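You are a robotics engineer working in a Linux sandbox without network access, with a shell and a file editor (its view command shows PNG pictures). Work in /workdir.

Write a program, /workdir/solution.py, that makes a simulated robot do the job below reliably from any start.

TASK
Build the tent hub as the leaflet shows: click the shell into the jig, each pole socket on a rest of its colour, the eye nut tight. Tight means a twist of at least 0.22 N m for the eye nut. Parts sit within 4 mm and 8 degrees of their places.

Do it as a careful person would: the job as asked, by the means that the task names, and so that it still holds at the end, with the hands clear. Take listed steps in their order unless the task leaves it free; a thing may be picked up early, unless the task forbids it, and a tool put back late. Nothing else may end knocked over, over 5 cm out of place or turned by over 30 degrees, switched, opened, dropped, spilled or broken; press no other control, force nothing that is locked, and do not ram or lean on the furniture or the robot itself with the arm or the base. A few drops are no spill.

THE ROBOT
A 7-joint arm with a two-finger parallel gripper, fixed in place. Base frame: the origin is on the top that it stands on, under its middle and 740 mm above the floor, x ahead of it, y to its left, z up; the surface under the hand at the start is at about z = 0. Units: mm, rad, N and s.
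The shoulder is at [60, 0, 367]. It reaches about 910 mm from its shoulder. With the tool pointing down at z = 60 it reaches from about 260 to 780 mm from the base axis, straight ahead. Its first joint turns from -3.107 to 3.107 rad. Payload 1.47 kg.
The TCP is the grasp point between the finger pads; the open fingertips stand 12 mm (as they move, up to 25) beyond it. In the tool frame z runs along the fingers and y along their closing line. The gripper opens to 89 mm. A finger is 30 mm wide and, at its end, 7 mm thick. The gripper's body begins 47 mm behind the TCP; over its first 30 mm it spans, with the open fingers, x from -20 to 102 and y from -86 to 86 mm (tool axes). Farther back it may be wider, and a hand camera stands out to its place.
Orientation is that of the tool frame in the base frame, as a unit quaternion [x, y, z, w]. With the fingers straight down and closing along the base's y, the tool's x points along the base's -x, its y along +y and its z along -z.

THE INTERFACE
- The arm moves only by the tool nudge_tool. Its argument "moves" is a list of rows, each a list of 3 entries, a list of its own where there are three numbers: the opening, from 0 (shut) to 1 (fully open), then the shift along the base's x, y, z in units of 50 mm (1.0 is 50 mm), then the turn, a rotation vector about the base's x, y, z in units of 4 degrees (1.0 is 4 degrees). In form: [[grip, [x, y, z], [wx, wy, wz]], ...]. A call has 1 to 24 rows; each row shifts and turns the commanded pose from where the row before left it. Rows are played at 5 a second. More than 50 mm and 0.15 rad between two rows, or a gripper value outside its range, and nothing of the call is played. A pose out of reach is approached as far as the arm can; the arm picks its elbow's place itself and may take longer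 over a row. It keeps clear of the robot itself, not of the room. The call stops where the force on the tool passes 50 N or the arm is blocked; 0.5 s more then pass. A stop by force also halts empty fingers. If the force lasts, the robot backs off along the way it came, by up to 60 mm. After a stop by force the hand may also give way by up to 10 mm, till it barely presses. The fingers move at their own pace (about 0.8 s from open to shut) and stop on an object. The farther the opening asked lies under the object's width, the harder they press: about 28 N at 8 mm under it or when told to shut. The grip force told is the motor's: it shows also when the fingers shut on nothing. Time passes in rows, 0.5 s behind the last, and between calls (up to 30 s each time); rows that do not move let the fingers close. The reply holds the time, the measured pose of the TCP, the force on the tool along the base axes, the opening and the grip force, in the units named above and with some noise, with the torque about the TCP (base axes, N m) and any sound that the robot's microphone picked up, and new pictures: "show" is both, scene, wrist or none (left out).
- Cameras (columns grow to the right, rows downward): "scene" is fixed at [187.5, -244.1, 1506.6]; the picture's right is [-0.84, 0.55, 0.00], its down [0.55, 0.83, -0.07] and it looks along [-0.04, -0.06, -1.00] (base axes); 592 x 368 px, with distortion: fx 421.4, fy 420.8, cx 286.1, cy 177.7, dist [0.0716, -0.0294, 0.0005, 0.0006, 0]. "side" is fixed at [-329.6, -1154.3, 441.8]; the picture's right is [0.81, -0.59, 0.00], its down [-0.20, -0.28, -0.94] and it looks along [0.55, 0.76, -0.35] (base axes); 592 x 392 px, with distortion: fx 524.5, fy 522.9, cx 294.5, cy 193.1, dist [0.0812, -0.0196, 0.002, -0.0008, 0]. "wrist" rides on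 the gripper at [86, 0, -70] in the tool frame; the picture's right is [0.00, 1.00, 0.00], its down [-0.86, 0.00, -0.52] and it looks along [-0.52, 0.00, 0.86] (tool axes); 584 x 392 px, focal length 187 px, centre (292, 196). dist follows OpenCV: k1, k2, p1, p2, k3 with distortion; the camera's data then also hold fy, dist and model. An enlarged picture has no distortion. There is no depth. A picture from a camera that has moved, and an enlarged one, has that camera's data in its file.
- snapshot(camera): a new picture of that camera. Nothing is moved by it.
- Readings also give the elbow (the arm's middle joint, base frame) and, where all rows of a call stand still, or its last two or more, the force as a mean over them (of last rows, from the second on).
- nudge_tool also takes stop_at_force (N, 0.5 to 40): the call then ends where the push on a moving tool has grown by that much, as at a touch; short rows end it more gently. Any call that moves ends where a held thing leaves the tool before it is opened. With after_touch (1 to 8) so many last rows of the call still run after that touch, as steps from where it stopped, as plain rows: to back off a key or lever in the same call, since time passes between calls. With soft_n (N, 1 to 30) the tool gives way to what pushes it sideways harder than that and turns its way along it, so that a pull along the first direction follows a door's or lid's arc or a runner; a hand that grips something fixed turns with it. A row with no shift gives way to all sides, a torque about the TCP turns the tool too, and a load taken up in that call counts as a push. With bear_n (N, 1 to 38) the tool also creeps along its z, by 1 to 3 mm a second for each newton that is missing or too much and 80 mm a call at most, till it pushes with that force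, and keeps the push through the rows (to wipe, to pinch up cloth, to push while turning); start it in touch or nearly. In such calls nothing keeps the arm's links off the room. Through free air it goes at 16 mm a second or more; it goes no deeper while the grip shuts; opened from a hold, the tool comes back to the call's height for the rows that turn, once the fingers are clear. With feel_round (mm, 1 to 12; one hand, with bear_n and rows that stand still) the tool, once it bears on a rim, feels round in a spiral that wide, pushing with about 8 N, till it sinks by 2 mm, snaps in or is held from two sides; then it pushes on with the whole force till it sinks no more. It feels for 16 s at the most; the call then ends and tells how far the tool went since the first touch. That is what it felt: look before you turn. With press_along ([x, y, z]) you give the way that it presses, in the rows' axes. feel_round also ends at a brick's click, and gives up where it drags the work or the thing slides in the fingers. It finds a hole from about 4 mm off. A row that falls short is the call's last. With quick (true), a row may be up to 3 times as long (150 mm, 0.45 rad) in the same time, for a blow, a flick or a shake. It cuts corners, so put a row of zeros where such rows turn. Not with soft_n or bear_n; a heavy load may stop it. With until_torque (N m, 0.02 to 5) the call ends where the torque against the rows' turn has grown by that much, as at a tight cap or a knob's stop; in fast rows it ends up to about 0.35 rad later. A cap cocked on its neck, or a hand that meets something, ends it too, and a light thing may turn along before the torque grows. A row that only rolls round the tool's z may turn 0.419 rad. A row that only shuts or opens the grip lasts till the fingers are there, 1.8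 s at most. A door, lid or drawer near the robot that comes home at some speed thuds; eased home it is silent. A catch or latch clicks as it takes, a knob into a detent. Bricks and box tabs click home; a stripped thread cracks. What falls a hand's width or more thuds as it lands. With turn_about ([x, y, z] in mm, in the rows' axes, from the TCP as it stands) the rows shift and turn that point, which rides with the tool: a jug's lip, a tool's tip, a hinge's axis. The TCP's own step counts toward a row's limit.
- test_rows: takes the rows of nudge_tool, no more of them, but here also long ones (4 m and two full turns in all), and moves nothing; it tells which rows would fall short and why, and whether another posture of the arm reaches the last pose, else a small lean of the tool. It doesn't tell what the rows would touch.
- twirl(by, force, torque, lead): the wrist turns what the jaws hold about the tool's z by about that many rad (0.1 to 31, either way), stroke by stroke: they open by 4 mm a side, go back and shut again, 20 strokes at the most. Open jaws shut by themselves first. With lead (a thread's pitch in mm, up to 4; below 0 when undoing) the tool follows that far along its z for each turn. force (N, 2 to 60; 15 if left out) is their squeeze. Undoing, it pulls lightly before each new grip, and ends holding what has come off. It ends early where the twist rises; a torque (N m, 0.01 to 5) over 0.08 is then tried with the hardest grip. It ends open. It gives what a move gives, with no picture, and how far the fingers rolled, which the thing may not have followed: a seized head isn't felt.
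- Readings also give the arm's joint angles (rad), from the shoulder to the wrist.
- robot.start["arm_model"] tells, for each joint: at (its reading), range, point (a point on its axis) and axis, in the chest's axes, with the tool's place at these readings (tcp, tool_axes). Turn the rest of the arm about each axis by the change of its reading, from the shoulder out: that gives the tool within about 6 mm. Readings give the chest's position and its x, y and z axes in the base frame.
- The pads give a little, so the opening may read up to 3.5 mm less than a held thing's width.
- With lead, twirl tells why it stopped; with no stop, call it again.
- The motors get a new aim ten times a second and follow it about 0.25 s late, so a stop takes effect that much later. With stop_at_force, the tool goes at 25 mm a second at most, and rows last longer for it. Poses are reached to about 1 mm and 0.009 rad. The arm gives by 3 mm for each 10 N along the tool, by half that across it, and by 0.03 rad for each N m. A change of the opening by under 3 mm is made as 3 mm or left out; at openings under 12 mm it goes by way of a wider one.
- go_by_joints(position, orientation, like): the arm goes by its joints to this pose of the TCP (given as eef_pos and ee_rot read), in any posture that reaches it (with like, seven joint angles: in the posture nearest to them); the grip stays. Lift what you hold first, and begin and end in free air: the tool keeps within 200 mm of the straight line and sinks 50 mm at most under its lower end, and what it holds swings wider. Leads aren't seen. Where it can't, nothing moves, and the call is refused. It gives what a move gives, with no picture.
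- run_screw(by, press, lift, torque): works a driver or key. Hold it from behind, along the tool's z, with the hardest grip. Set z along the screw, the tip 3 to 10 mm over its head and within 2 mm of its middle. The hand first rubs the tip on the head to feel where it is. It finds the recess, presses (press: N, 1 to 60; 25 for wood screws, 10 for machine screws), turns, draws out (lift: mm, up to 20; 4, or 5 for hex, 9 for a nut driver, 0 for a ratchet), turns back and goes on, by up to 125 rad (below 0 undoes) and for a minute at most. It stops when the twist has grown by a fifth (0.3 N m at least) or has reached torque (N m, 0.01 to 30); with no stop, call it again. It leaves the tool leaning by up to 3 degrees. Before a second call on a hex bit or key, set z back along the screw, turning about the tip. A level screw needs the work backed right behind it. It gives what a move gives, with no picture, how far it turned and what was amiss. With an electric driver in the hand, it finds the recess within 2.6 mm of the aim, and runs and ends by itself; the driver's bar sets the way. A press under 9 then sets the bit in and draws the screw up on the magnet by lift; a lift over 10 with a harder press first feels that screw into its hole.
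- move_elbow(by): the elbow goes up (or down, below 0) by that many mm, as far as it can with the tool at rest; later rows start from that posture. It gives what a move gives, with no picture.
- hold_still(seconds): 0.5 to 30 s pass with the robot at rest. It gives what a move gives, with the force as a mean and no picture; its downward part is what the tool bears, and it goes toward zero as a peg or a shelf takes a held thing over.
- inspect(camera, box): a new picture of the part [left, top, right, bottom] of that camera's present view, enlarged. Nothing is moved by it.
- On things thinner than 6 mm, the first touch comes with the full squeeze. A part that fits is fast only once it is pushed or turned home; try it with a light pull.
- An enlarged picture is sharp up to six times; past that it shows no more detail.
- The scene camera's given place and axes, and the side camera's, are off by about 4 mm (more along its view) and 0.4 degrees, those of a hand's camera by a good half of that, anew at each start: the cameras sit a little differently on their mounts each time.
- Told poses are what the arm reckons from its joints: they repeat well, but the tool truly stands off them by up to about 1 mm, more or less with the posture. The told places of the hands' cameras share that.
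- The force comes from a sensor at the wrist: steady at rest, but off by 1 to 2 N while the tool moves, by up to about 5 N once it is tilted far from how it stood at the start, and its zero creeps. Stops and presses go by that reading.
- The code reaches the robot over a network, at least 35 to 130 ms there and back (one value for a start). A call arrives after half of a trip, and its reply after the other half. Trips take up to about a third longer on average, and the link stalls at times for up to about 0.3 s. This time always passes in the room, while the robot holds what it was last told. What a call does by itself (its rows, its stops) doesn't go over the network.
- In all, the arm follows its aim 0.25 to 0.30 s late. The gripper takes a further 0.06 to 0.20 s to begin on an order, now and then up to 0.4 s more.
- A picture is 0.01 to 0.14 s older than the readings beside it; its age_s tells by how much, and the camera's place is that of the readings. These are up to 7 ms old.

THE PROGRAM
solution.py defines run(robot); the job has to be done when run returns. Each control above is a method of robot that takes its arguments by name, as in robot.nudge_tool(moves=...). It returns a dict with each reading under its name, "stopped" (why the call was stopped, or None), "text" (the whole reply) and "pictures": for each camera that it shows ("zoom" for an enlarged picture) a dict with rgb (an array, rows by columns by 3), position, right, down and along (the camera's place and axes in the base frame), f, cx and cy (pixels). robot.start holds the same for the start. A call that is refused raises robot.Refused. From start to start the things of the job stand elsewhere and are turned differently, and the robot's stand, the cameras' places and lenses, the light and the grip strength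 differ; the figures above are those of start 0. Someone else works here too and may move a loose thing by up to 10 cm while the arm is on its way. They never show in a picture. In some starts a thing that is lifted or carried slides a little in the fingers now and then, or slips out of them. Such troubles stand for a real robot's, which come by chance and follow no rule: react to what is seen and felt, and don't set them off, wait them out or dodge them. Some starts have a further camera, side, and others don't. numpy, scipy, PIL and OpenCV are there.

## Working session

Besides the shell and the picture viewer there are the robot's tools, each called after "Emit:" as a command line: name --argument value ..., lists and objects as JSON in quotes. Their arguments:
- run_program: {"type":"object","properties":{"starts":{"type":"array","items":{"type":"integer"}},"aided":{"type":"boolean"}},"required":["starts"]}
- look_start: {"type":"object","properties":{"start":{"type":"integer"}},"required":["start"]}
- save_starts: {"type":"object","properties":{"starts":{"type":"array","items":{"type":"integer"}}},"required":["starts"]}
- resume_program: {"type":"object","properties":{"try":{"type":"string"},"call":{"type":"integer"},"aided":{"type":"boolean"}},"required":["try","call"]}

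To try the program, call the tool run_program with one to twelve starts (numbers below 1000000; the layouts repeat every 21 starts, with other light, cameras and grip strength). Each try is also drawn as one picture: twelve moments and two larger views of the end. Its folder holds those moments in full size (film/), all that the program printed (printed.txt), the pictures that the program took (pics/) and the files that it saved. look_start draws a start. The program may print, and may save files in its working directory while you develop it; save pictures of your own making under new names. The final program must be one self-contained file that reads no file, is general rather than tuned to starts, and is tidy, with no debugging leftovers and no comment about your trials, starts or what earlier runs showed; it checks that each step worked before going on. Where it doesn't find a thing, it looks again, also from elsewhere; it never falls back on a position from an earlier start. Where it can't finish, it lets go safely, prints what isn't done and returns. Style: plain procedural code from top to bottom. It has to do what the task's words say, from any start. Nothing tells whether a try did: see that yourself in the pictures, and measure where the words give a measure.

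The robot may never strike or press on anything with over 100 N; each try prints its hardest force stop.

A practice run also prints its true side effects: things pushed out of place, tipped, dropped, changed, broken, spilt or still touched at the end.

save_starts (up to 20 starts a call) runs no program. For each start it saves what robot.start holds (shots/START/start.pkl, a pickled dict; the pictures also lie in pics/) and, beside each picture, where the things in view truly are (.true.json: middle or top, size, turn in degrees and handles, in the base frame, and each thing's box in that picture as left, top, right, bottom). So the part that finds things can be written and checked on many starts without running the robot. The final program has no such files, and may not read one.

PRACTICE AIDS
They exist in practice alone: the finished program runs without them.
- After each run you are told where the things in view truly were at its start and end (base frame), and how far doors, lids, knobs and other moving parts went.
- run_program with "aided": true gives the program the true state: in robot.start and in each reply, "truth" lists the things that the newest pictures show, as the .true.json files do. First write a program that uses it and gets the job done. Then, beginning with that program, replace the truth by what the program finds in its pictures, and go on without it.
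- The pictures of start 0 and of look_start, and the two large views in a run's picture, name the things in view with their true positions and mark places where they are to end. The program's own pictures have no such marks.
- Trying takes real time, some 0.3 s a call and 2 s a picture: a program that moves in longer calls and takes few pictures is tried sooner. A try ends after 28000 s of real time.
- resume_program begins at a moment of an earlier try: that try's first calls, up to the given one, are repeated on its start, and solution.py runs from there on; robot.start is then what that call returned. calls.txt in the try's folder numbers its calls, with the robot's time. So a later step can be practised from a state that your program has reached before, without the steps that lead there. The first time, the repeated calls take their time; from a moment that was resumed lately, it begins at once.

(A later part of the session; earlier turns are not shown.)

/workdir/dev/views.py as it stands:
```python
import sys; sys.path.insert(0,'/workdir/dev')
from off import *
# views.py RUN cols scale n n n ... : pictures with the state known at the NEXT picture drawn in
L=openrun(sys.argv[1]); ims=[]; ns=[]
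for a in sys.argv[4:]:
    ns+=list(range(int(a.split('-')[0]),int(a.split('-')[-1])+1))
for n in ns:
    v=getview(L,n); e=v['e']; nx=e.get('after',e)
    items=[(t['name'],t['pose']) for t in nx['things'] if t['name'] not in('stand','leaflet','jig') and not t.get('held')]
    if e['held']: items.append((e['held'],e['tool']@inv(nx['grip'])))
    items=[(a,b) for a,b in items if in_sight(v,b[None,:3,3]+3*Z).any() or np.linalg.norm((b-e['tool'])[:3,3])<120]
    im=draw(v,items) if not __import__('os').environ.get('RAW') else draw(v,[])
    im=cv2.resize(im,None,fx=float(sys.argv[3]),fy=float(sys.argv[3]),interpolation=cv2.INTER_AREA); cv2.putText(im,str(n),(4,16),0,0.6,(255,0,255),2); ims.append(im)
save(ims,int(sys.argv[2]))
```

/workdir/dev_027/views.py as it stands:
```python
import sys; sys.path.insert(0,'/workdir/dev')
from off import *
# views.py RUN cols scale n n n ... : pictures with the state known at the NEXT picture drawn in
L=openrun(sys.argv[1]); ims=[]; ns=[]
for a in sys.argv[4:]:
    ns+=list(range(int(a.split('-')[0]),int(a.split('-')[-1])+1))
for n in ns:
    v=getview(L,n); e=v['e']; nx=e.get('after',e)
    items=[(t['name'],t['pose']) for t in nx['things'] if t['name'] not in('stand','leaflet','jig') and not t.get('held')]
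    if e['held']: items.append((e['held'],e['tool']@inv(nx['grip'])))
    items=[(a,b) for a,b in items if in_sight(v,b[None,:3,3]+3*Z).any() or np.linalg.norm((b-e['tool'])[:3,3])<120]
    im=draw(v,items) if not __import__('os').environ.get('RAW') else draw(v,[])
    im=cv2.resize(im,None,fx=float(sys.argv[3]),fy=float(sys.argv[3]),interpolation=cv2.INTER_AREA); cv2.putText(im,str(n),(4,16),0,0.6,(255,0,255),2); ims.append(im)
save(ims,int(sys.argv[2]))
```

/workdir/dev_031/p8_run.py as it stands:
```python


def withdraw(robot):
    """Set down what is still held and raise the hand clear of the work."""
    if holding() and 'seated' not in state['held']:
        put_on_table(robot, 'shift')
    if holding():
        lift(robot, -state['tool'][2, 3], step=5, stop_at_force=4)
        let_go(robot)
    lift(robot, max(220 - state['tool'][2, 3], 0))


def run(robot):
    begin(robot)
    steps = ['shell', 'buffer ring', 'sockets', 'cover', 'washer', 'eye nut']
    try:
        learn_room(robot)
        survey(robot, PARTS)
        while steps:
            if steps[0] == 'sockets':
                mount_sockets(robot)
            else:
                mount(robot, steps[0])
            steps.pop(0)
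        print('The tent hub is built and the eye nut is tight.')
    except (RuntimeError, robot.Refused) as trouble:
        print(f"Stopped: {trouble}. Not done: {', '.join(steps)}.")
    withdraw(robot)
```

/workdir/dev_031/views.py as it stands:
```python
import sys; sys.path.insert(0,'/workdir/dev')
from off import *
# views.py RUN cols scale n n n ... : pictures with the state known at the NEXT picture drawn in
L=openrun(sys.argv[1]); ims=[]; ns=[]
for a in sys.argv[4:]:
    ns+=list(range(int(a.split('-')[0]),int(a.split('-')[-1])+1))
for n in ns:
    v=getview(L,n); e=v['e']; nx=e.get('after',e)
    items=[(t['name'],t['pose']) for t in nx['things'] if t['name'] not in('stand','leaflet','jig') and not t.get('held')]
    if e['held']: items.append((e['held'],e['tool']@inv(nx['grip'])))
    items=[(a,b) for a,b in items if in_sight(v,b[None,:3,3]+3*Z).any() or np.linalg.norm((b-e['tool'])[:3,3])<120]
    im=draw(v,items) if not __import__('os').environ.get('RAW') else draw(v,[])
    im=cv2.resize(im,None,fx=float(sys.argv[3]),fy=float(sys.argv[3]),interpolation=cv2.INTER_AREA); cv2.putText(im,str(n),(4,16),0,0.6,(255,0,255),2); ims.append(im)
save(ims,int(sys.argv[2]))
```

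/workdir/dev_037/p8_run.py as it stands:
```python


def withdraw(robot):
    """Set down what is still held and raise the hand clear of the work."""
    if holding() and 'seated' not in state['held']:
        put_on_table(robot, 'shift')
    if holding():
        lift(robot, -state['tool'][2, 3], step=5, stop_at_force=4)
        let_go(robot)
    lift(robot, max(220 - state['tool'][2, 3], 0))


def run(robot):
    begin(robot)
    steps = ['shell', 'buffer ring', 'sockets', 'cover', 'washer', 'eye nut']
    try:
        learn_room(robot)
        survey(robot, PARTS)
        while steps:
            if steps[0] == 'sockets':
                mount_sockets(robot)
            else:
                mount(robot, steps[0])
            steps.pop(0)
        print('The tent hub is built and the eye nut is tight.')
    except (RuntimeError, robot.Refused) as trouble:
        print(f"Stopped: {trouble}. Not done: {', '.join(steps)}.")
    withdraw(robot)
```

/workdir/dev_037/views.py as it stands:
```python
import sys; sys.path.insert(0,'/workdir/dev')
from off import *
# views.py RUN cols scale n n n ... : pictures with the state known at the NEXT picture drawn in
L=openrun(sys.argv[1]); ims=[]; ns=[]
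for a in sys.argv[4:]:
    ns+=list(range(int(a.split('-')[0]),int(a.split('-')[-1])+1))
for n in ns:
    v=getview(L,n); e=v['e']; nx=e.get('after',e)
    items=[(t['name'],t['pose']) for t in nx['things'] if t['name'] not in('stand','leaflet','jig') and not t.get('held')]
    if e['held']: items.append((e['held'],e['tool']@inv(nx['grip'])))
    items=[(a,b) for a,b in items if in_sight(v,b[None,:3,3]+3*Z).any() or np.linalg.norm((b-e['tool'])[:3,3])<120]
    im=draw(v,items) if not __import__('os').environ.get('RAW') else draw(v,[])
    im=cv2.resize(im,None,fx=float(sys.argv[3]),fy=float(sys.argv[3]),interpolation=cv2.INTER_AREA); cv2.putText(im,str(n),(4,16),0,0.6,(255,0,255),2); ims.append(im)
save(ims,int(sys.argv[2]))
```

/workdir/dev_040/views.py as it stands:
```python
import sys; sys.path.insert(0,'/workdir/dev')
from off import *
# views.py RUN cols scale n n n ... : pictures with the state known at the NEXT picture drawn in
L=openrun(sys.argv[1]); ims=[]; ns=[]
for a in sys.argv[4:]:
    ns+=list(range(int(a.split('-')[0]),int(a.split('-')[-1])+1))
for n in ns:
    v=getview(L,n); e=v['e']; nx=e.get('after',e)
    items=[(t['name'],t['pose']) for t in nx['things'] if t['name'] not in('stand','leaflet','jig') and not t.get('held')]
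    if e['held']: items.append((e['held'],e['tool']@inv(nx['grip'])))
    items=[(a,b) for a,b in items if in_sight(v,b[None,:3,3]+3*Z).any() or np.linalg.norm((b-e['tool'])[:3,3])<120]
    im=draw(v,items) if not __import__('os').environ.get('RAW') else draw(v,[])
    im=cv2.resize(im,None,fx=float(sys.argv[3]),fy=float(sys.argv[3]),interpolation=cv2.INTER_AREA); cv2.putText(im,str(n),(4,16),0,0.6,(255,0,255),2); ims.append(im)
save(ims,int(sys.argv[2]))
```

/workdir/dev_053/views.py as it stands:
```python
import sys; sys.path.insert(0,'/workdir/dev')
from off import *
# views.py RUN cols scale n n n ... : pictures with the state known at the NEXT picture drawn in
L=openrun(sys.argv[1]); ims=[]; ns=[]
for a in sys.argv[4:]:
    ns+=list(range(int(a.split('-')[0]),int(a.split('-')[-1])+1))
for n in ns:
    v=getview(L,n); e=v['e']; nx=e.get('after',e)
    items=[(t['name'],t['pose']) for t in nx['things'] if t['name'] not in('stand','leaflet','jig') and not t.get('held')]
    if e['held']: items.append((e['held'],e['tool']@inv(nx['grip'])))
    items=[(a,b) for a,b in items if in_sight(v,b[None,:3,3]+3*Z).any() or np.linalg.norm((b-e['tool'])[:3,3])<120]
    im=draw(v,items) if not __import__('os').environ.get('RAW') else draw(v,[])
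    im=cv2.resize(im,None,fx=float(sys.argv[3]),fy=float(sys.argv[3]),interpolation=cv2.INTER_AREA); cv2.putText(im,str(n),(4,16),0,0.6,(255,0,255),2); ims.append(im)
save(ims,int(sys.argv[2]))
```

```bash
cd /workdir/dev; cat p7_task.py
```

```text
# ---------------------------------------------------------------- handling the parts

STEPS = (['shell'], ['buffer ring'], ['red socket', 'blue socket'], ['cover'], ['washer'], ['eye nut'])
FASTENED = ('shell', 'eye nut')
PITCH = 1.25
THREAD = 7.2
TWIST = 0.33
GIVE = 0.2
FORK = 13
# How high over its place a part is lined up, just before it can meet anything.
ENTRY = {'shell': 17, 'buffer ring': 51, 'red socket': 24, 'blue socket': 24, 'cover': 42, 'washer': 24, 'eye nut': 18}


def holding():
    return state['held'] is not None and abs(state['width'] - state['held_width']) < 2.5 and state['reply']['grasp_force'] > 3


def grasp(robot, thing):
    """Shut the fingers on the part between them: gently on rubber, and on a round socket, which jaws that snap shut
    can shoot out. Tells whether the part is there."""
    width, height, _ = GRIPS[kind_of(thing)]
    soft = thing['name'] == 'buffer ring'
    set_opening(robot, width - 4 if soft or 'socket' in thing['name'] else 0)
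    part = inv(state['tool']) @ thing['pose']
    part[1, 3] -= put(part, height * Z)[1]
    state.update(held=thing, held_width=width - 1.5 * soft, grip=inv(part))
    if not holding():
        state['held'] = None
    return holding()


def found_seated(thing):
    """Mark a part that needs no push or twist as seated, if it lies in one of its seats."""
    if thing['name'] not in FASTENED:
        for pose in seats_for(thing['name']):
            if alike(thing['pose'], pose):
                thing.update(pose=pose, seated=True)
    return 'seated' in thing


def pick(robot, thing, errand):
    """Go over a part, look at it closely and take it. Tells whether it is in the hand."""
    looks = 0
    for _ in range(5):
        _, pose, joints, opening = plan_pick(thing, errand)
        if pose is None:
            return False
        hover = moved(pose, HOVER * Z)
        shift, turn = gap(state['tool'], hover)
        state['opening'] = opening
        if looks and np.linalg.norm(shift) < 45 and np.linalg.norm(turn) < 0.5:
            break
        if travel(robot, hover, joints):
            stay(robot)
            looks, before = looks + 1, thing['pose']
            if not examine(robot, thing) or found_seated(thing):
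                return False
            if looks > 2 and alike(thing['pose'], before):
                break
    else:
        return False
    state['tried'].append(pose)
    move(robot, [hover])
    if abs(state['width'] - opening) > 1.5:
        stay(robot)
    above = moved(pose, 20 * Z)
    if move(robot, [above], 10, stop_at_force=6):
        settle(robot, above, above[:3, 3])
        sink = 5.5 * (kind_of(thing) == 'eye nut')  # its flat eye is taken with the fingertips right down on the table
        if not lift(robot, pose[2, 3] - sink - state['tool'][2, 3], step=2.5, stop_at_force=4):
            lift(robot, 1)
    if state['tool'][2, 3] < pose[2, 3] + 4 and grasp(robot, thing):
        lift(robot, 35, step=10)
        return True
    set_opening(robot, opening)
    lift(robot, HOVER)
    thing['misses'] = thing.get('misses', 0) + 1
    if thing['misses'] == 3:
        forget(thing)
    return False


def let_go(robot):
    """Open the fingers and draw them up, noting where the part was left."""
    state['held']['pose'] = state['tool'] @ inv(state['grip'])
    state['held'] = None
    set_opening(robot, state['width'] + 8)
    lift(robot, HOVER, step=12)


def put_aside(robot):
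    """Give up the part that was taken, to look for it anew. If it is still in the fingers, however it sits there,
    it is first lowered over a free spot till it touches."""
    thing, tool = state['held'], state['tool']
    if stay(robot)['grasp_force'] > 3 and state['width'] > 3:
        place = put(tool, fingertip(state['width']) * Z) * [1, 1, 0]
        for spot in free_spots(thing):
            turn = (heading(outward(spot)) - heading(outward(place))) * Z
            if travel(robot, frame(spot + max(100 - tool[2, 3], 0) * Z, turn) @ frame(-place) @ tool):
                break
        lift(robot, -state['tool'][2, 3], step=4, stop_at_force=4)
        let_go(robot)
    else:
        thing['pose'], state['held'] = tool @ inv(state['grip']), None
    forget(thing)


def hover_for(target):
    """The tool's pose with the held part over its target, but drawn away from the robot's stand where that is near."""
    part = moved(target, HOVER * Z)
    room = depth(MODELS['stand']['shape'], put(part, corners_of(state['held']['name']))).min()
    return moved(part, max(20 - room, 0) * outward(part[:3, 3])) @ state['grip']


def carry(robot, errand):
    """Bring the held part over its target and measure it there. Gives the target, or None."""
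    targets, looked = targets_for(state['held'], errand), False
    for _ in range(5):
        wrist, weight = (-2.6, 4) if (state['held']['name'], errand) == ('eye nut', 'seat') else (state['joints'][6], 0.5)
        choices = (set_down_choices(state['held_width'], state['grip'], targets)
                   or set_down_choices(state['held_width'], state['grip'], targets, -1 if errand == 'seat' else -4))
        if not choices or not holding():
            return None
        _, target, joints = min(choices, key=lambda choice: choice[0] + weight * abs(choice[2][6] - wrist))
        hover = hover_for(target)
        shift, turn = gap(state['tool'], hover)
        if looked and np.linalg.norm(shift) < 25 and np.linalg.norm(turn) < 0.3:
            return target
        looked = travel(robot, hover, joints) and holding()
        if looked:
            examine_held(robot)
    return None


def height_over(target):
    return (state['tool'] @ inv(state['grip']) - target)[2, 3]


def set_down(robot, target, entry):
    """Line the held part up at the entry height and lower it till it touches."""
    above = moved(target @ state['grip'], entry * Z)
    move(robot, [hover_for(target)])
    state['tare'] = state['force']
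    if move(robot, [above], 10, stop_at_force=8):
        settle(robot, above, target[:3, 3] + entry * Z)
        lift(robot, -entry - 3, step=0.9 if state['held']['name'] == 'eye nut' else 2.2, stop_at_force=4)


def put_on_table(robot, errand):
    """Stand the held part up, or lay it down, on a free spot."""
    for _ in range(3):
        target = carry(robot, errand)
        if target is None:
            return
        set_down(robot, target, 12)
        if holding() and height_over(target) < 5:
            thing = state['held']
            let_go(robot)
            axis = thing['pose'][:3, 2]
            if errand == 'stand':
                thing['pose'] = moved(thing['pose'], -thing['pose'][2, 3] * Z, np.cross(axis, Z))
            thing['shifted'] = True
            return


def push(robot, thing):
    """Slide a part that can't be gripped into the open with the shut fingers. Tells whether that could be tried."""
    state['opening'] = 89
    if not any(travel(robot, vantage(middle_of(thing['name'], thing['pose']), 150, spin)) for spin in (0, 90, -90)):
        return False
    stay(robot)
    if not examine(robot, thing):
        return False
    if np.isfinite(plan_pick(thing, 'shift')[0]):
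        return True
    set_opening(robot, 0)
    plan = plan_push(thing)
    if plan is None or not travel(robot, moved(plan[0], HOVER * Z), plan[1]):
        return False
    first, _, bend, last = plan
    way = (last - bend)[:3, 3]
    state['tried'].append(first)
    if not move(robot, [first], 3, stop_at_force=4):
        lift(robot, -1.3)
    move(robot, [pose + state['aim'] - first for pose in (bend, last)], 4, stop_at_force=8)
    thing['pose'] = moved(thing['pose'], 0.7 * (state['tool'] - bend)[:3, 3] * [1, 1, 0])
    move(robot, [moved(state['aim'], 3 * (Z - unit(way)))])
    lift(robot, HOVER, step=12)
    return True


def is_fast(robot):
    """Try what the fingers grip with a light pull, less than the hub's weight if the shell is not clicked in."""
    rest, width = state['tool'], state['width']
    move(robot, [rest])
    for _ in range(10):
        if state['force'][2] < state['tare'][2] - (3 if state['clicked'] else 1.6):
            return move(robot, [rest])
        if state['tool'][2, 3] > rest[2, 3] + 1.5 or abs(state['width'] - width) > 2:
            break
        lift(robot, 0.6)
    return False


def click_in(robot):
    """Press the shell home, giving way to the side. Tells whether it was heard to snap in."""
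    for _ in range(20):
        move(robot, [moved(state['aim'], GIVE * state['force'] * [1, 1, 0] - 1.5 * Z)])
        if state['clicked'] or state['force'][2] > 36:
            break
    move(robot, [state['tool']])
    return state['clicked']


def ease_in(robot, target):
    """Lower a socket whose neck has met an edge of its narrow slot, giving way to the side. Tells whether it is down."""
    if height_over(target) > 4:
        for _ in range(14):
            force = state['force'] - state['tare']
            if force[2] > 6 or height_over(target) < 2 or not holding():
                break
            move(robot, [moved(state['aim'], GIVE * force * [1, 1, 0] - 1.3 * Z)])
    return -4 < height_over(target) < 7


def wind(robot, angle, swing, offset=np.zeros(3), **options):
    """Turn the nut down its thread, giving way to what pushes the hand. The offset leads from the nut's axis
    to the tool, in the tool's axes. Tells whether the nut ran freely."""
    count = int(np.ceil(angle / 0.8))
    for _ in range(count):
        turn, arm = -angle / count * Z, state['tool'][:3, :3] @ offset
        shift = put(frame(turn=turn), arm) - arm + PITCH * turn / 2 / np.pi + GIVE * np.clip(state['force'] - 1.5 * Z, -4, 4)
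        if not move(robot, [moved(state['aim'], shift, turn)], swing=swing, **options):
            return False
    return True


def start_thread(robot):
    """Turn the nut, lightly pressed on the stud. Tells whether the thread has caught."""
    lift(robot, -1)
    wind(robot, 2.2 - state['joints'][6], 0.14, -inv(state['grip'])[:3, 3], until_torque=0.15)
    return is_fast(robot)


def goes_home(robot, target):
    """Get the held part, which touches near its seat, to stay there. Tells whether that worked."""
    name = state['held']['name']
    if name == 'eye nut':
        return height_over(target) > 4 and start_thread(robot)
    if 'socket' in name:
        return ease_in(robot, target)
    slack = 6.5 if name == 'shell' else 3
    if height_over(target) > slack:
        stay(robot, 2, bear_n=8, feel_round=3, press_along=[0, 0, -1])
        state['aim'] = moved(state['tool'], -2 * GIVE * state['force'])
        move(robot, [state['tool']])
    return height_over(target) < slack and holding() and (name != 'shell' or click_in(robot) and is_fast(robot))


def straddle(robot, foot):
    """Turn the open hand back by half a turn and set the fingers round the nut's eye, with some play,
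    so that they turn it like a fork and can't lever the shell out of the jig."""
    _, height, below = GRIPS['standing nut']
    pose = frame(foot + (height - below + fingertip(FORK)) * Z, (heading(state['tool'][:3, 1]) - np.pi / 2) * Z) @ frame(turn=np.pi * Y)
    move(robot, [moved(pose, turn=turn * Z) for turn in np.linspace(0, np.pi * (state['joints'][6] > 0.4), 4)], swing=0.14)
    set_opening(robot, FORK)


def tighten(robot, foot):
    """Run the started nut down in half turns, then grip it and twist it tight. A shell that has popped out is pressed
    home again through the tight nut. The foot is the middle of the nut's lower face; gives that point at the end."""
    set_opening(robot, 52)
    for _ in range(24):
        straddle(robot, foot)
        first, zero = state['joints'][6], state['reply']['torque'][2]
        free = wind(robot, 2 - first, 0.066, until_torque=0.1)
        move(robot, [moved(state['aim'], turn=(FORK - GRIPS['standing nut'][0]) / 30 * Z)])
        if not free:
            set_opening(robot, 0)
            for _ in range(45):
                if state['reply']['torque'][2] - zero < TWIST:
                    wind(robot, 0.02, 0.02)
        tight = not free and state['reply']['torque'][2] - zero >= TWIST
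        if tight and not (state['clicked'] or any(click_in(robot) for _ in range(3))):
            raise RuntimeError('the shell has come loose from the jig')
        foot = np.append(state['aim'][:2, 3], foot[2] - PITCH * (state['joints'][6] - first) / 2 / np.pi)
        set_opening(robot, 52)
        if tight and state['clicked']:
            return foot
    raise RuntimeError('the eye nut does not get tight')


def seat(robot):
    """Put the held part in its place on the jig and let go."""
    thing, name = state['held'], state['held']['name']
    for _ in range(3):
        target = carry(robot, 'seat')
        if target is None:
            return
        set_down(robot, target, ENTRY[name])
        if holding() and goes_home(robot, target):
            break
        move(robot, [moved(state['aim'], max(ENTRY[name] - height_over(target), 0) * Z), hover_for(target)], 10)
    else:
        return
    if name == 'eye nut':
        state['held'] = None
        end = tighten(robot, np.append((state['tool'] @ inv(state['grip']))[:2, 3], target[2, 3] + THREAD))
        lift(robot, HOVER, step=12)
        if abs(end[2] - target[2, 3]) > 3.5:
            raise RuntimeError('the eye nut has jammed before its seat')
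    else:
        let_go(robot)
    state['aim'] = state['tool']
    if name == 'shell':
        jig_pose()[:2, 3] = target[:2, 3] = (target[:2, 3] + thing['pose'][:2, 3]) / 2
    if name == 'buffer ring':
        target = seats_for(name)[0]
    if name in FASTENED or in_place(robot, thing, target):
        thing.update(pose=target, seated=True)


def next_errand(loose):
    """The loose part that is easiest to go on with, and what to do with it."""
    plans = []
    for thing in loose:
        errand = 'stand' if kind_of(thing) == 'eye nut' else 'seat'
        plans.append((plan_pick(thing, errand)[0], thing, errand))
    cost, thing, errand = min(plans, key=lambda plan: plan[0])
    if cost < 14 or np.isfinite(cost) and thing.get('shifted'):
        return thing, errand
    shift, other = min(((plan_pick(t, 'shift')[0], t) for t in loose), key=lambda plan: plan[0])
    if np.isfinite(shift):
        return other, 'shift'
    return thing, errand if np.isfinite(cost) else 'push'


def handle(robot, thing, errand):
    """Do one errand with a part. A part that slips away or can't be got at is forgotten, to be looked for anew."""
    if errand == 'push':
        if not push(robot, thing):
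            forget(thing)
    elif pick(robot, thing, errand):
        if errand == 'seat':
            seat(robot)
        if holding():
            put_on_table(robot, 'shift' if errand == 'seat' else errand)
        if state['held']:
            put_aside(robot)


def mount(robot, name):
    """Bring all parts of one kind into their places."""
    fruitless = 0
    for _ in range(20 + 4 * PARTS[name][0]):
        loose = [t for t in things_named(name) if 'seated' not in t]
        if name in missing() and not (fruitless and loose):
            seek(robot, name, fruitless)
            fruitless = fruitless + 1 if name in missing() else 0
            if fruitless == 3:
                raise RuntimeError(f'the {name} was not found')
        elif loose:
            handle(robot, *next_errand(loose))
        else:
            return
    raise RuntimeError(f'the {name} could not be fitted')


def stay_seated(robot, names):
    """Look at the parts of these kinds once more, from above. One that is not in its seat is forgotten."""
    doubtful = [thing for name in names for thing in things_named(name) if name not in FASTENED]
    state['opening'] = 89
    for spin in (0, 90, -90, 45):
        if doubtful and travel(robot, station(jig_pose()[:3, 3] + 150 * Z, spin, 12)):
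            stay(robot)
            doubtful = [thing for thing in doubtful if not in_place(robot, thing, thing['pose'])]
    for thing in doubtful:
        forget(thing)
    return not doubtful


def do_step(robot, names):
    """Do one step of the leaflet, and again if its parts do not stay in their seats."""
    for _ in range(3):
        for name in names:
            mount(robot, name)
        if stay_seated(robot, names):
            return
    raise RuntimeError('a part does not stay in its seat')


def begin(robot):
    start, wrist = robot.start, robot.start['pictures']['wrist']
    state.clear()
    state.update(bias=np.zeros(3), clicked=False)
    note(start)
    state['bias'] = wrist['position'] - put(state['tool'], WRIST_CAMERA)
    note(start)
    state.update(arm=start['arm_model'], chest=frame(start['chest position']), aim=state['tool'], opening=89.0,
                 held=None, refused=[], tried=[], doubted=[], lost={}, table=[], things=[dict(name='stand', pose=np.eye(4))],
                 cameras=start['pictures'], fix={camera: np.eye(4) for camera in start['pictures']},
                 mount=inv(state['tool']) @ axes_of(wrist), surveyed=False)
```

```bash
cd /workdir/dev; cat p8_run.py
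```

```text
def withdraw(robot):
    """Set down what is still held and raise the hand clear of the work."""
    if state['held']:
        put_aside(robot)
    set_opening(robot, max(state['opening'], state['width'] + 8))
    lift(robot, max(220 - state['tool'][2, 3], 0))


def run(robot):
    begin(robot)
    steps = list(STEPS)
    try:
        learn_room(robot)
        survey(robot, PARTS)
        while steps:
            do_step(robot, steps[0])
            steps.pop(0)
        print('The tent hub is built and the eye nut is tight.')
    except (RuntimeError, robot.Refused) as trouble:
        print(f"Stopped: {trouble}. Not done: {', '.join(sum(steps, []))}.")
    withdraw(robot)
```

```bash
cd /workdir; RAW=1 python3 dev/views.py 058_start118 3 0.8 59-67; grep -n "eye nut" runs/058_start118/printed.txt | head; ls runs/058_start118 | head -50
```

```text
1:Stopped: the eye nut was not found. Not done: eye nut.
calls.txt
cameras.pkl
cp114.pkl
cp138.pkl
cp158.pkl
cp179.pkl
cp205.pkl
cp228.pkl
cp251.pkl
cp26.pkl
cp260.pkl
cp280.pkl
cp306.pkl
cp316.pkl
cp58.pkl
cp79.pkl
cp95.pkl
film
film.png
log.pkl
pics
printed.txt
solution.py
trace.txt
```

View /workdir/pics/a.png

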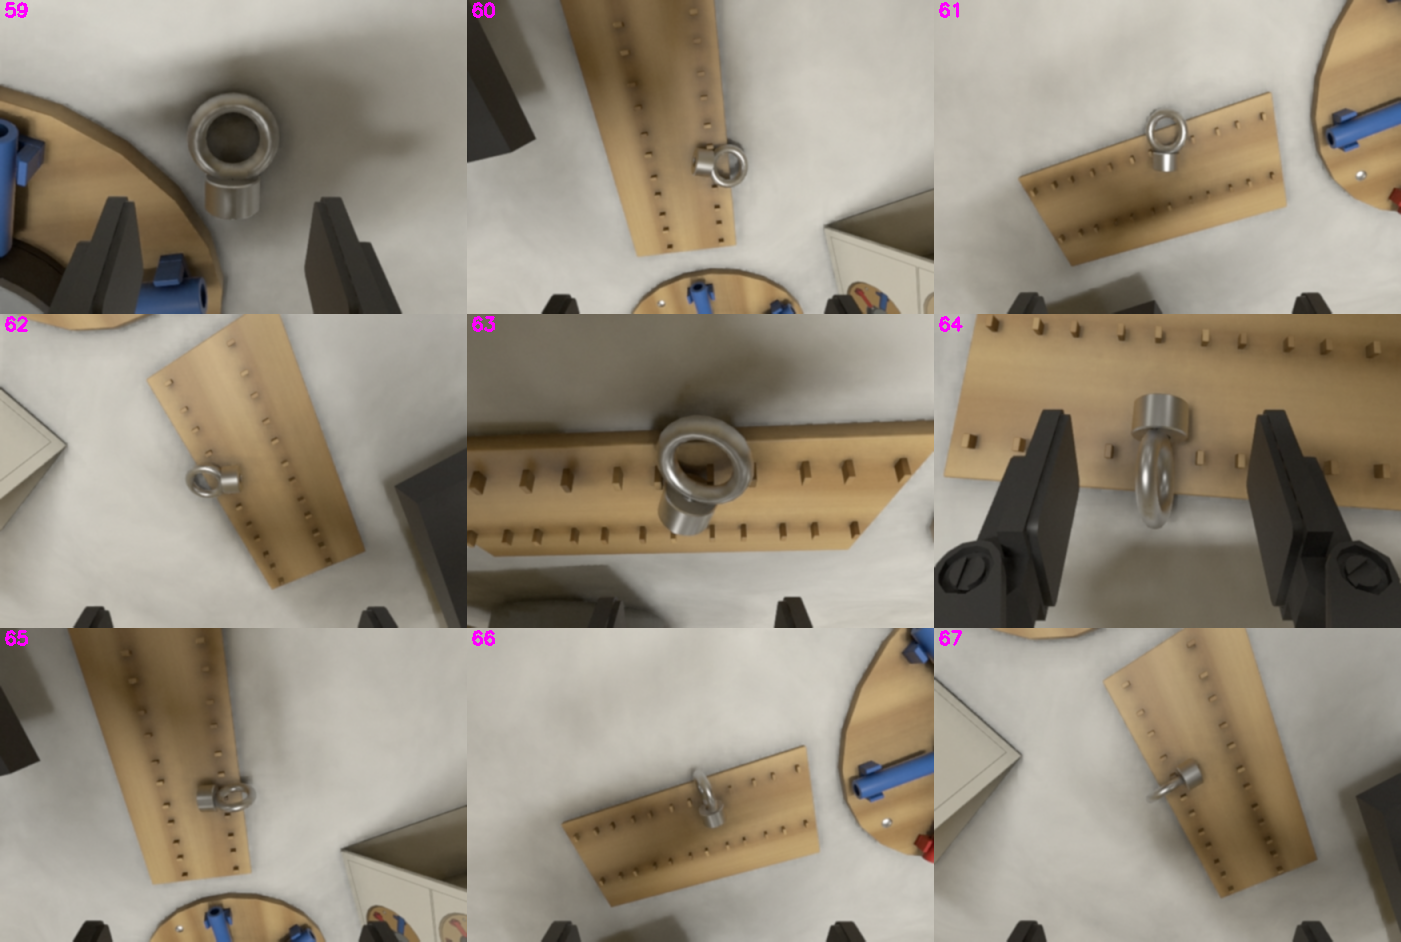

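```bash
cd /workdir/dev; cat p4_plan.py
```

```text
# ---------------------------------------------------------------- the arm's reach and the room around it

SHOULDER = np.array([60.0, 0, 0])
HOVER = 58
state = {}


def frames(places, turns):
    poses = np.tile(np.eye(4), (len(turns), 1, 1))
    poses[:, :3, :3] = Rotation.from_rotvec(turns).as_matrix()
    poses[:, :3, 3] = places
    return poses


def put_all(poses, points):
    return points @ poses[:, :3, :3].transpose(0, 2, 1) + poses[:, None, :3, 3]


def arm_at(joints):
    """For rows of joint angles: the tool's pose, and a point on each joint's axis and its direction."""
    arm, pose, points, axes = state['arm'], np.tile(state['chest'], (len(joints), 1, 1)), [], []
    for angles, at, point, axis in zip(joints.T, arm['at'], arm['point'], arm['axis']):
        points.append(pose[:, :3, :3] @ point + pose[:, :3, 3])
        axes.append(pose[:, :3, :3] @ axis)
        pose = pose @ frames(point, np.outer(angles - at, axis)) @ frame(-np.array(point))
    tool = frame(arm['tcp'], Rotation.from_matrix(np.transpose(arm['tool_axes'])).as_rotvec())
    return pose @ tool, np.stack(points, 1), np.stack(axes, 1)


def postures(poses, seeds=None):
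    """Joint angles for tool poses, and a cost for each: high near the limits, infinite out of reach."""
    low, high = np.transpose(state['arm']['range'])
    joints = np.zeros((len(poses), 7)) + ([0, 0.4, 0, 2.1, 0, 0.6, 0] if seeds is None else seeds)
    if seeds is None:
        joints[:, 0] = heading((poses[:, :3, 3] - 200 * poses[:, :3, 2] - SHOULDER).T)
        joints[:, 6] = np.angle(np.exp(1j * (joints[:, 0] - heading(poses[:, :3, 1].T) - np.pi / 2)))
    for turn in range(30):
        tool, points, axes = arm_at(joints)
        error = np.hstack([(poses[:, :3, 3] - tool[:, :3, 3]) / 300,
                           Rotation.from_matrix(poses[:, :3, :3] @ tool[:, :3, :3].transpose(0, 2, 1)).as_rotvec()])
        slopes = np.dstack([np.cross(axes, tool[:, None, :3, 3] - points) / 300, axes])
        square = slopes.transpose(0, 2, 1) @ slopes
        pull = -joints * [0, 0, 0.2, 0, 0.2, 0, 0] * (turn < 20 and seeds is None)
        rest = error[..., None] - slopes.transpose(0, 2, 1) @ pull[..., None]
        step = pull + (slopes @ np.linalg.solve(square + 0.002 * np.eye(6), rest))[..., 0]
        joints = np.clip(joints + step / np.maximum(np.abs(step).max(1, keepdims=True) / 0.4, 1), low + 0.08, high - 0.08)
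    strain = np.column_stack([-0.6 - joints[:, 1], 0.9 - joints[:, 3], joints[:, 3] - 2.75, np.abs(joints[:, 4]) - 1,
                              np.abs(joints[:, 2]) - 0.35, 0.3 * (np.abs(joints[:, 6]) - 1.6),
                              8 * (0.1 - np.linalg.eigvalsh(square)[:, 0].clip(0) ** 0.5)])
    return joints, np.where(np.abs(error).max(1) < 0.002, ((strain.clip(0) / 0.3) ** 2).sum(1), np.inf)


def room_near(centre, cell, things):
    """For each of some heights, a map of the level distance to whatever stands higher."""
    origin = centre[:2] - 256 * cell
    solids = [put(t['pose'], s['corners']) for t in things for s in MODELS[t['name']]['shape']]
    solids = [c for c in solids if np.all(c[:, :2].max(0) > origin) and np.all(c[:, :2].min(0) < origin + 512 * cell)]
    levels = np.unique([0, *range(20, 140, 12), *range(140, 280, 30), *(np.ceil(c[:, 2].max() * 2 - 0.01) / 2 for c in solids)]).clip(0)
    maps = [np.zeros((512, 512), np.float32)]
    for level in levels:
        free = np.ones((512, 512), np.uint8)
        for corners in solids:
            above = corners[:, 2] > level + 0.01
            if above.any():
                high, low = corners[above, None], corners[~above]
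                cut = low + (level - low[:, 2:]) / (high[..., 2:] - low[:, 2:]) * (high - low)
                points = np.vstack([corners[above], cut.reshape(-1, 3)])[:, :2]
                cv2.fillConvexPoly(free, cv2.convexHull(np.int32(np.round((points - origin) / cell))), 0)
        maps.append(cv2.distanceTransform(free, cv2.DIST_L2, 3).clip(0, 999) * cell)
    return dict(origin=origin, cell=cell, levels=levels, maps=np.array(maps))


def clearance(room, points, margins):
    """For each row of points, the least room to the side beyond their margins (below 0: blocked)."""
    column, row = np.moveaxis(np.round((points[..., :2] - room['origin']) / room['cell']).astype(int).clip(0, 511), -1, 0)
    return (room['maps'][np.searchsorted(room['levels'], points[..., 2] - margins), row, column] - margins).min(-1)


def hand_clearance(room, poses, width, spare=0):
    points = []
    for s in hand_shape(width):
        points += [np.linspace(a, b, 10) for a, b in s['lines']]
        points += [(s['corners'] + s['corners'][:, None]).reshape(-1, 3) / 2]
    points = np.unique(np.vstack(points).round(1), axis=0)
    margins = 1 + spare + 0.07 * (fingertip(width) - points[:, 2])
    return clearance(room, put_all(poses, points), margins)


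def arm_clearance(joints):
    """The room between the forearm or wrist and the table, the leaflet or what stands on the jig."""
    points = arm_at(joints)[1]
    points = np.concatenate([np.linspace(points[:, a], points[:, b], 7, axis=1) for a, b in ((3, 5), (5, 6))], axis=1)
    room = points[..., 2] - 25
    for thing in state['things']:
        if thing['name'] in ('leaflet', 'shell'):
            room = np.minimum(room, depth(MODELS[thing['name']]['shape'], put(inv(thing['pose']), points)))
    return room.min(1) - 70


def outward(place):
    return unit((place - SHOULDER) * [1, 1, 0])


def radius(places):
    return np.linalg.norm((places - SHOULDER)[..., :2], axis=-1)


def things_named(name):
    return [t for t in state['things'] if t['name'] == name]


def others(thing):
    return [t for t in state['things'] if t is not thing]


def close_to(poses, pose, angle, distance):
    return np.abs((poses - pose)[:, :3] / [angle, angle, angle, distance]).max((1, 2)) < 1


def tried_before(poses):
    """A cost for tool poses that are much like those of earlier grips and pushes."""
    return 4 * sum(close_to(poses, pose, 0.2, 10) for pose in state['tried'])


def rated(poses, costs, room, width, spare=0):
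    """Tool poses that are clear and in reach, as (cost, index, joints), the cheapest first."""
    free = hand_clearance(room, poses, width, spare)
    costs = costs + np.where(free < 0, np.inf, 3 / (1 + free.clip(0) / 1.5))
    for refused in state['refused']:
        costs[close_to(poses, refused, 0.15, 70)] = np.inf
    keep = np.flatnonzero(np.isfinite(costs))
    if not len(keep):
        return []
    joints, strain = postures(poses[keep])
    strain = np.maximum(strain, postures(poses[keep] + (frame(HOVER * Z) - np.eye(4)), joints)[1])
    costs = costs[keep] + strain + np.where(arm_clearance(joints) < 0, np.inf, 0)
    return [(costs[i], keep[i], joints[i]) for i in np.argsort(costs) if np.isfinite(costs[i])]


def legs_between(ends, angles, bend):
    """Poses and joint angles from one end to the other, bent outward by so much, and so close together
    that the tool keeps its height between them."""
    bow = np.abs(arm_at(angles.mean(0)[None])[0][0] - ends.mean(0))[:3, 3] @ [0.15, 0.15, 1]
    angles = np.linspace(*angles, max(int(np.sqrt(bow / 35)) + 2, 4 if bend else 2))
    poses = arm_at(angles)[0]
    poses[:, 2, 3] = np.linspace(*ends[:, 2, 3], len(poses))
    poses[:, :3, 3] += bend * np.sin(np.linspace(0, np.pi, len(poses)))[:, None] * outward(poses[:, :3, 3])
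    poses[[0, -1]] = ends
    return poses, *postures(poses, angles)


def way_out(pose, height, out, low):
    """The corners of a way from the pose up to the height and, if it is near the robot, so far outward.
    With low, the outward part comes first."""
    up, away = max(height - pose[2, 3], 0) * Z, out * (radius(pose[:3, 3]) < 320) * outward(pose[:3, 3])
    return np.array([pose, moved(pose, away if low else up), moved(pose, up + away)])


def route(goal, joints, load):
    """A low way to the goal: straight up, across in legs that the joints run, and straight down. Gives the
    poses of these three parts, or None. The load is points in the tool's axes."""
    start, things = state['tool'], others(state['held'])
    room, open_room = (room_near((start[:3, 3] + goal[:3, 3]) / 2, 4, some)
                       for some in (things, [t for t in things if t['name'] != 'stand']))
    near = radius(np.array([start[:3, 3], goal[:3, 3]])).min() < 320
    exits = [(0, 0), (70, 0), (130, 0), (70, 1), (130, 1)] if near else [(0, 0)]
    options = product((0, 15, 30, 45, 60, 80, 100, 125, 150, 180, 220, 270, 330), exits, (0, -90, 70, -190))
    for rise, (out, low), bend in sorted(options, key=lambda option: option[0] + 0.2 * option[1][0] + 0.6 * abs(option[2])):
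        ways = np.array([way_out(pose, min(start[2, 3], goal[2, 3]) + rise, out, low) for pose in (start, goal)])
        straight = np.linspace(ways[:, :2], ways[:, 1:], 12)
        slides = np.vstack(straight[:, :, 1 - low])
        if min(hand_clearance(room, slides, state['width'], -3).min(), clearance(open_room, put_all(slides, load), 5).min(),
               depth(MODELS['stand']['shape'], put_all(straight.reshape(-1, 4, 4)[2:], load)).min() - 3) < 0:
            continue
        angles, costs = postures(np.vstack([ways[:, 2], ways[:, 1]]), [state['joints'], joints] * 2)
        if np.isinf(costs[1::2]).any() or np.isinf(costs[::2]).any() and np.abs(ways[0, 2] - start).max() > 1:
            continue
        poses, angles, costs = legs_between(ways[:, 2], angles[:2], bend)
        path = np.vstack([np.linspace(a, b, 30) for a, b in zip(angles, angles[1:])])
        across = arm_at(path)[0]
        if np.isfinite(costs[1:]).all() and min(hand_clearance(room, across, state['width'], 10).min(), arm_clearance(path).min(),
                                                clearance(room, put_all(across, load), 14).min()) > 0:
            return ways[0, 1:], list(zip(poses[1:], angles[1:])), ways[1, 1::-1]
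    return None


# ---------------------------------------------------------------- choosing grips and places

# Width between the pads, height of the grip on the part, and how far below that the fingers may reach.
GRIPS = {'shell': (13.8, 42, 9), 'buffer ring': (36, 13, 4.5), 'cover': (38, 12, 6), 'washer': (29.8, 5.5, 4),
         'red socket': (17.8, 9, 7), 'blue socket': (17.8, 9, 7), 'eye nut': (38.8, 32, 5.8), 'standing nut': (8, 32, 11)}


def kind_of(thing):
    return 'standing nut' if thing['name'] == 'eye nut' and thing['pose'][2, 2] > 0.9 else thing['name']


def grip_at(point, closing, pitch, width, opening, below):
    """The tool's pose with the pads' lowest corner so far below the point, and a cost for how little
    of the pads bears on the part."""
    down = unit(np.cross(closing, np.cross(-Z, closing)))
    along = np.cos(pitch) * down + np.sin(pitch) * np.cross(closing, down)
    side = np.cross(closing, along)
    below -= (opening / 2 + 7) * abs(closing[2])
    inset = min(15.5, below / (abs(side[2]) + np.sqrt(2 * abs(side[2] * along[2])) + 1e-6))
    deep = (below - inset * abs(side[2])) / max(-along[2], 0.1)
    pose = np.eye(4)
    pose[:3] = np.column_stack([side, closing, along,
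                                point + np.sign(side[2]) * (15.5 - inset) * side - (fingertip(width) - deep) * along])
    return pose, (12 / deep + 6 / inset + 3 * (1 + along[2]) if deep > 1.8 else np.inf)


def grips_on(thing, opening):
    """All the ways to take a part where it lies: tool poses and their costs."""
    name, pose = kind_of(thing), thing['pose']
    width, height, below = GRIPS[name]
    pitches = np.arange(-42, 43, 7) * DEG
    if 'socket' in name:
        level = unit(np.cross(pose[:3, 2], Z))
        grips = [(put(pose, at * Z), side * put(frame(turn=roll * DEG * pose[:3, 2]), level), pitch, 0.1 * abs(at - 6))
                 for at in (-8, -1, 5, 10, 22, 34, 45) for side in (-1, 1) for roll in (-10, -5, 0, 5, 10) for pitch in pitches]
    elif name == 'eye nut':
        grips = [(put(pose, height * Z), side * around(heading(pose[:3, 0]) + turn * DEG) if turn else side * pose[:3, 0], pitch, 0.2 * abs(turn))
                 for side in (-1, 1) for turn in (-20, -10, 0, 10, 20) for pitch in np.arange(-64, 65, 4) * DEG]
    elif name == 'standing nut':
        grips = [(put(pose, height * Z), side * pose[:3, 1], pitch, 3 * abs(pitch)) for side in (-1, 1) for pitch in pitches]
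    else:
        grips = [(put(pose, height * Z + aside * np.cross(way, Z)), pose[:3, :3] @ way, pitch, abs(aside) / 3)
                 for way in around(np.arange(36) * 10 * DEG) for pitch, aside in [*product(pitches, [0]), (0, -8), (0, 8)]]
    poses, costs = zip(*(grip_at(*grip[:3], width, opening, below) for grip in grips))
    return np.array(poses), np.array(costs) + [grip[3] for grip in grips]


def seats_for(name):
    """The poses in which the part is in its place on the jig."""
    jig = things_named('jig')[0]['pose']
    if 'socket' not in name:
        return [jig @ frame({'shell': 4.2, 'buffer ring': 18.2, 'cover': 36.2, 'washer': 53.7, 'eye nut': 61.4}[name] * Z)]
    seats = [jig @ frame(turn=angle * Z) @ frame([69, 0, 26], 91.5 * DEG * Y)
             for angle, colour in zip(SIXTHS, state['rests']) if colour == name]
    return [seat for seat in seats if all(np.linalg.norm((t['pose'] - seat)[:3, 3]) > 20
                                          for t in state['things'] if t.get('seated'))]


def spun(poses, step):
    return np.array([pose @ frame(turn=angle * DEG * Z) for pose in poses for angle in range(0, 360, step)])


def free_spots(thing):
    """Places on the table, between the jig and where parts have lain, that have room around them."""
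    jig = things_named('jig')[0]['pose'][:3, 3]
    spots = np.array([(jig + share * (place - jig)) * [1, 1, 0] for place in state['table'] for share in (1, 0.8, 0.6)])
    room = room_near(jig, 4, others(thing))
    free = clearance(room, spots[:, None] + 2 * Z, 0)
    cost = np.abs(radius(spots) - 490) / 60 + 150 / (free - MODELS[thing['name']]['size']).clip(1)
    return spots[np.argsort(cost)[:6]]


def targets_for(thing, errand):
    """The part's poses for an errand, their costs and the room around them. The errand is to 'seat' it,
    to 'stand' it up on the table or to 'shift' it to a free spot."""
    name = thing['name']
    if errand == 'seat':
        poses = spun(seats_for(name), {'shell': 60, 'red socket': 5, 'blue socket': 5}.get(name, 15))
        poses[:, 2, 3] += 8.5 * (name == 'buffer ring')
        return poses, np.zeros(len(poses)), room_near(poses[:, :3, 3].mean(0), 1, others(thing))
    attitudes = [(resting_pose(thing), 0)]
    if errand == 'stand':
        attitudes = [(frame(12 * abs(np.sin(lean)) * Z, lean * X), 12 * abs(lean)) for lean in np.arange(-12, 13, 6) * DEG]
    poses, costs = map(np.array, zip(*[(frame(spot, turn * DEG * Z) @ attitude, cost + 0.3 * rank)
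                                       for rank, spot in enumerate(free_spots(thing))
                                       for attitude, cost in attitudes for turn in range(0, 360, 20)]))
    if kind_of(thing) == 'eye nut' and errand == 'shift':
        pointing = (poses[:, :3, 2] * outward(poses[:, :3, 3])).sum(1)
        costs += 20 * (1 - np.abs(pointing)) + np.abs(radius(poses[:, :3, 3]) - 520 + 90 * pointing) / 40
    return poses, costs, room_near(poses[:, :3, 3].mean(0), 2.5, others(thing))


def resting_pose(thing):
    """The part as it would rest on the table at the origin, with the same side up."""
    lying = MODELS[thing['name']]['lying']
    up = thing['pose'][2, :3]
    if kind_of(thing) == 'standing nut':
        return np.eye(4)
    if 'socket' in thing['name']:
        return lying @ frame(turn=(np.pi - heading(up)) * Z)
    return lying @ frame(turn=np.pi * Z * (up @ lying[2, :3] < 0))


def set_down_choices(width, grip, targets, spare=0):
    """Where the part, held with the tool at this pose in its own axes, can be let go:
    (cost, its pose, joint angles), the best first."""
    poses, costs, room = targets
    tools = poses @ grip
    keep = np.flatnonzero((tools[:, 2, 2] < -0.3) & (np.abs(tools[:, 2, 1]) < 0.35))
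    costs = costs + 6 * (1 + tools[:, 2, 2]) + 30 * tools[:, 2, 1] ** 2
    return [(cost, poses[keep[i]], joints) for cost, i, joints in rated(tools[keep], costs[keep], room, width + 7, spare)]


def plan_pick(thing, errand):
    """The best grip on the part with which the errand can be done: (cost, tool pose, joint angles, opening)."""
    name, picks = kind_of(thing), []
    room, targets = room_near(thing['pose'][:3, 3], 1, others(thing)), targets_for(thing, errand)
    for extra, penalty in ((12, 0), (6.5, 1.5)):
        opening = GRIPS[name][0] + extra
        poses, costs = grips_on(thing, opening)
        costs += tried_before(poses) - 1.5 * close_to(poses, moved(state['tool'], -HOVER * Z), 0.28, 25)
        picks += [(cost + penalty, poses[i], joints, opening) for cost, i, joints in rated(poses, costs, room, opening)]
    best, tried = (np.inf, None, None, None), []
    for cost, pose, joints, opening in sorted(picks, key=lambda pick: pick[0]):
        grip = inv(thing['pose']) @ pose
        kind = grip[:3, 1:].ravel() if name == 'eye nut' else grip[2, [0, 2, 3]]
        if cost + 0.5 > best[0]:
            break
        if not any(np.abs(kind - other).max() < 0.03 for other in tried):
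            tried.append(kind)
            choices = set_down_choices(GRIPS[name][0], grip, targets)
            if choices and cost + 0.5 * choices[0][0] < best[0]:
                best = (cost + 0.5 * choices[0][0], pose, joints, opening)
    return best


def open_ways(thing, room, fixed_room):
    """The best level directions in which a part can slide into the open, as (cost, direction)."""
    name, pose = thing['name'], thing['pose']
    turns = np.array([0, 12, -12, 25, -25, 180, 192, 168, 205, 155] if 'socket' in name else range(0, 360, 15)) * DEG
    ways = []
    for way in around(heading(pose[:3, 2]) + turns):
        track = put(pose, MODELS[name]['painted']) + np.linspace(15, 55, 7)[:, None, None] * way
        if clearance(fixed_room, track, 2).min() > 0:
            end = radius(track[-1].mean(0))
            ways.append((150 / (clearance(room, track[-1] * [1, 1, 0] + 4 * Z, 0) + 15) + max(end - 650, 250 - end, 0) / 15, way))
    return sorted(ways, key=lambda option: option[0])[:8]


def plan_push(thing):
    """A way to slide a part that can't be gripped into the open with the shut fingers, from behind or with their
    tips on it or in its hole: (the tool's first pose, its joint angles, two further poses), or None."""
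    name, pose = thing['name'], thing['pose']
    middle, corners, hole = middle_of(name, pose), put(pose, corners_of(name)), put(pose, GRIPS[name][1] * Z) - 3 * Z
    room, full_room, fixed_room = (room_near(middle, 1, things) for things in (
        others(thing), state['things'], [t for t in others(thing) if t['name'] not in GRIPS or t.get('seated')]))
    heights = [height for height in corners[:, 2].min() + np.array([3, 10, 14]) if height < middle[2] + 9]
    options, leans = [], [(0, 0), *product((18, 36), (0, -35, 35, 180))]
    for (cost, way), quarter, (lean, side) in product(open_ways(thing, room, fixed_room), range(4), leans):
        along = unit(way @ pose[:3, 2] * pose[:3, 2] * [1, 1, 0]) if 'socket' in name else way
        tool = (frame(turn=lean * DEG * around(heading(outward(middle)) + (side - 90) * DEG))
                @ frame(turn=(heading(along) + quarter * np.pi / 2) * Z) @ frame(turn=np.pi * X))
        tips = put(tool, [(x, y, fingertip(0)) for x in (-15.5, 15.5) for y in (-7, 7)])
        tip = tips[tips[:, 2] < tips[:, 2].min() + 1].mean(0)
        rear = middle + along * ((corners - middle) @ along).min() + 20 * (way - along) * (quarter % 2)
        touches = [((rear - back * along) * [1, 1, 0] + height * Z, back, lean / 10 + height / 10 + back / 20 - quarter % 2 / 2)
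                   for height in heights for back in (14, 24, 34)]
        touches.append((hole, 0, abs(tool[2, 1]) * 3 + 3 * (0.6 - abs(tool[2, 0])) if name == 'eye nut' else 8 + lean / 10))
        for point, back, extra in touches:
            first = moved(tool, point - tip)
            options.append((first, moved(first, 15 * Z * (back == 0)), moved(first, back * along), moved(first, back * along + 45 * way), cost + extra))
    if not options:
        return None
    firsts, touches, bends, lasts, costs = map(np.array, zip(*options))
    costs[hand_clearance(full_room, touches, 0) < 0] = np.inf
    for share in (0, 0.5, 1):
        costs[hand_clearance(fixed_room, bends + share * (lasts - bends), 0) < 0] = np.inf
    for _, i, joints in rated(firsts, costs + tried_before(firsts), room, 0):
        if np.isfinite(postures(lasts[i:i + 1], joints)[1][0]):
            return firsts[i], joints, bends[i], lasts[i]
    return None
```

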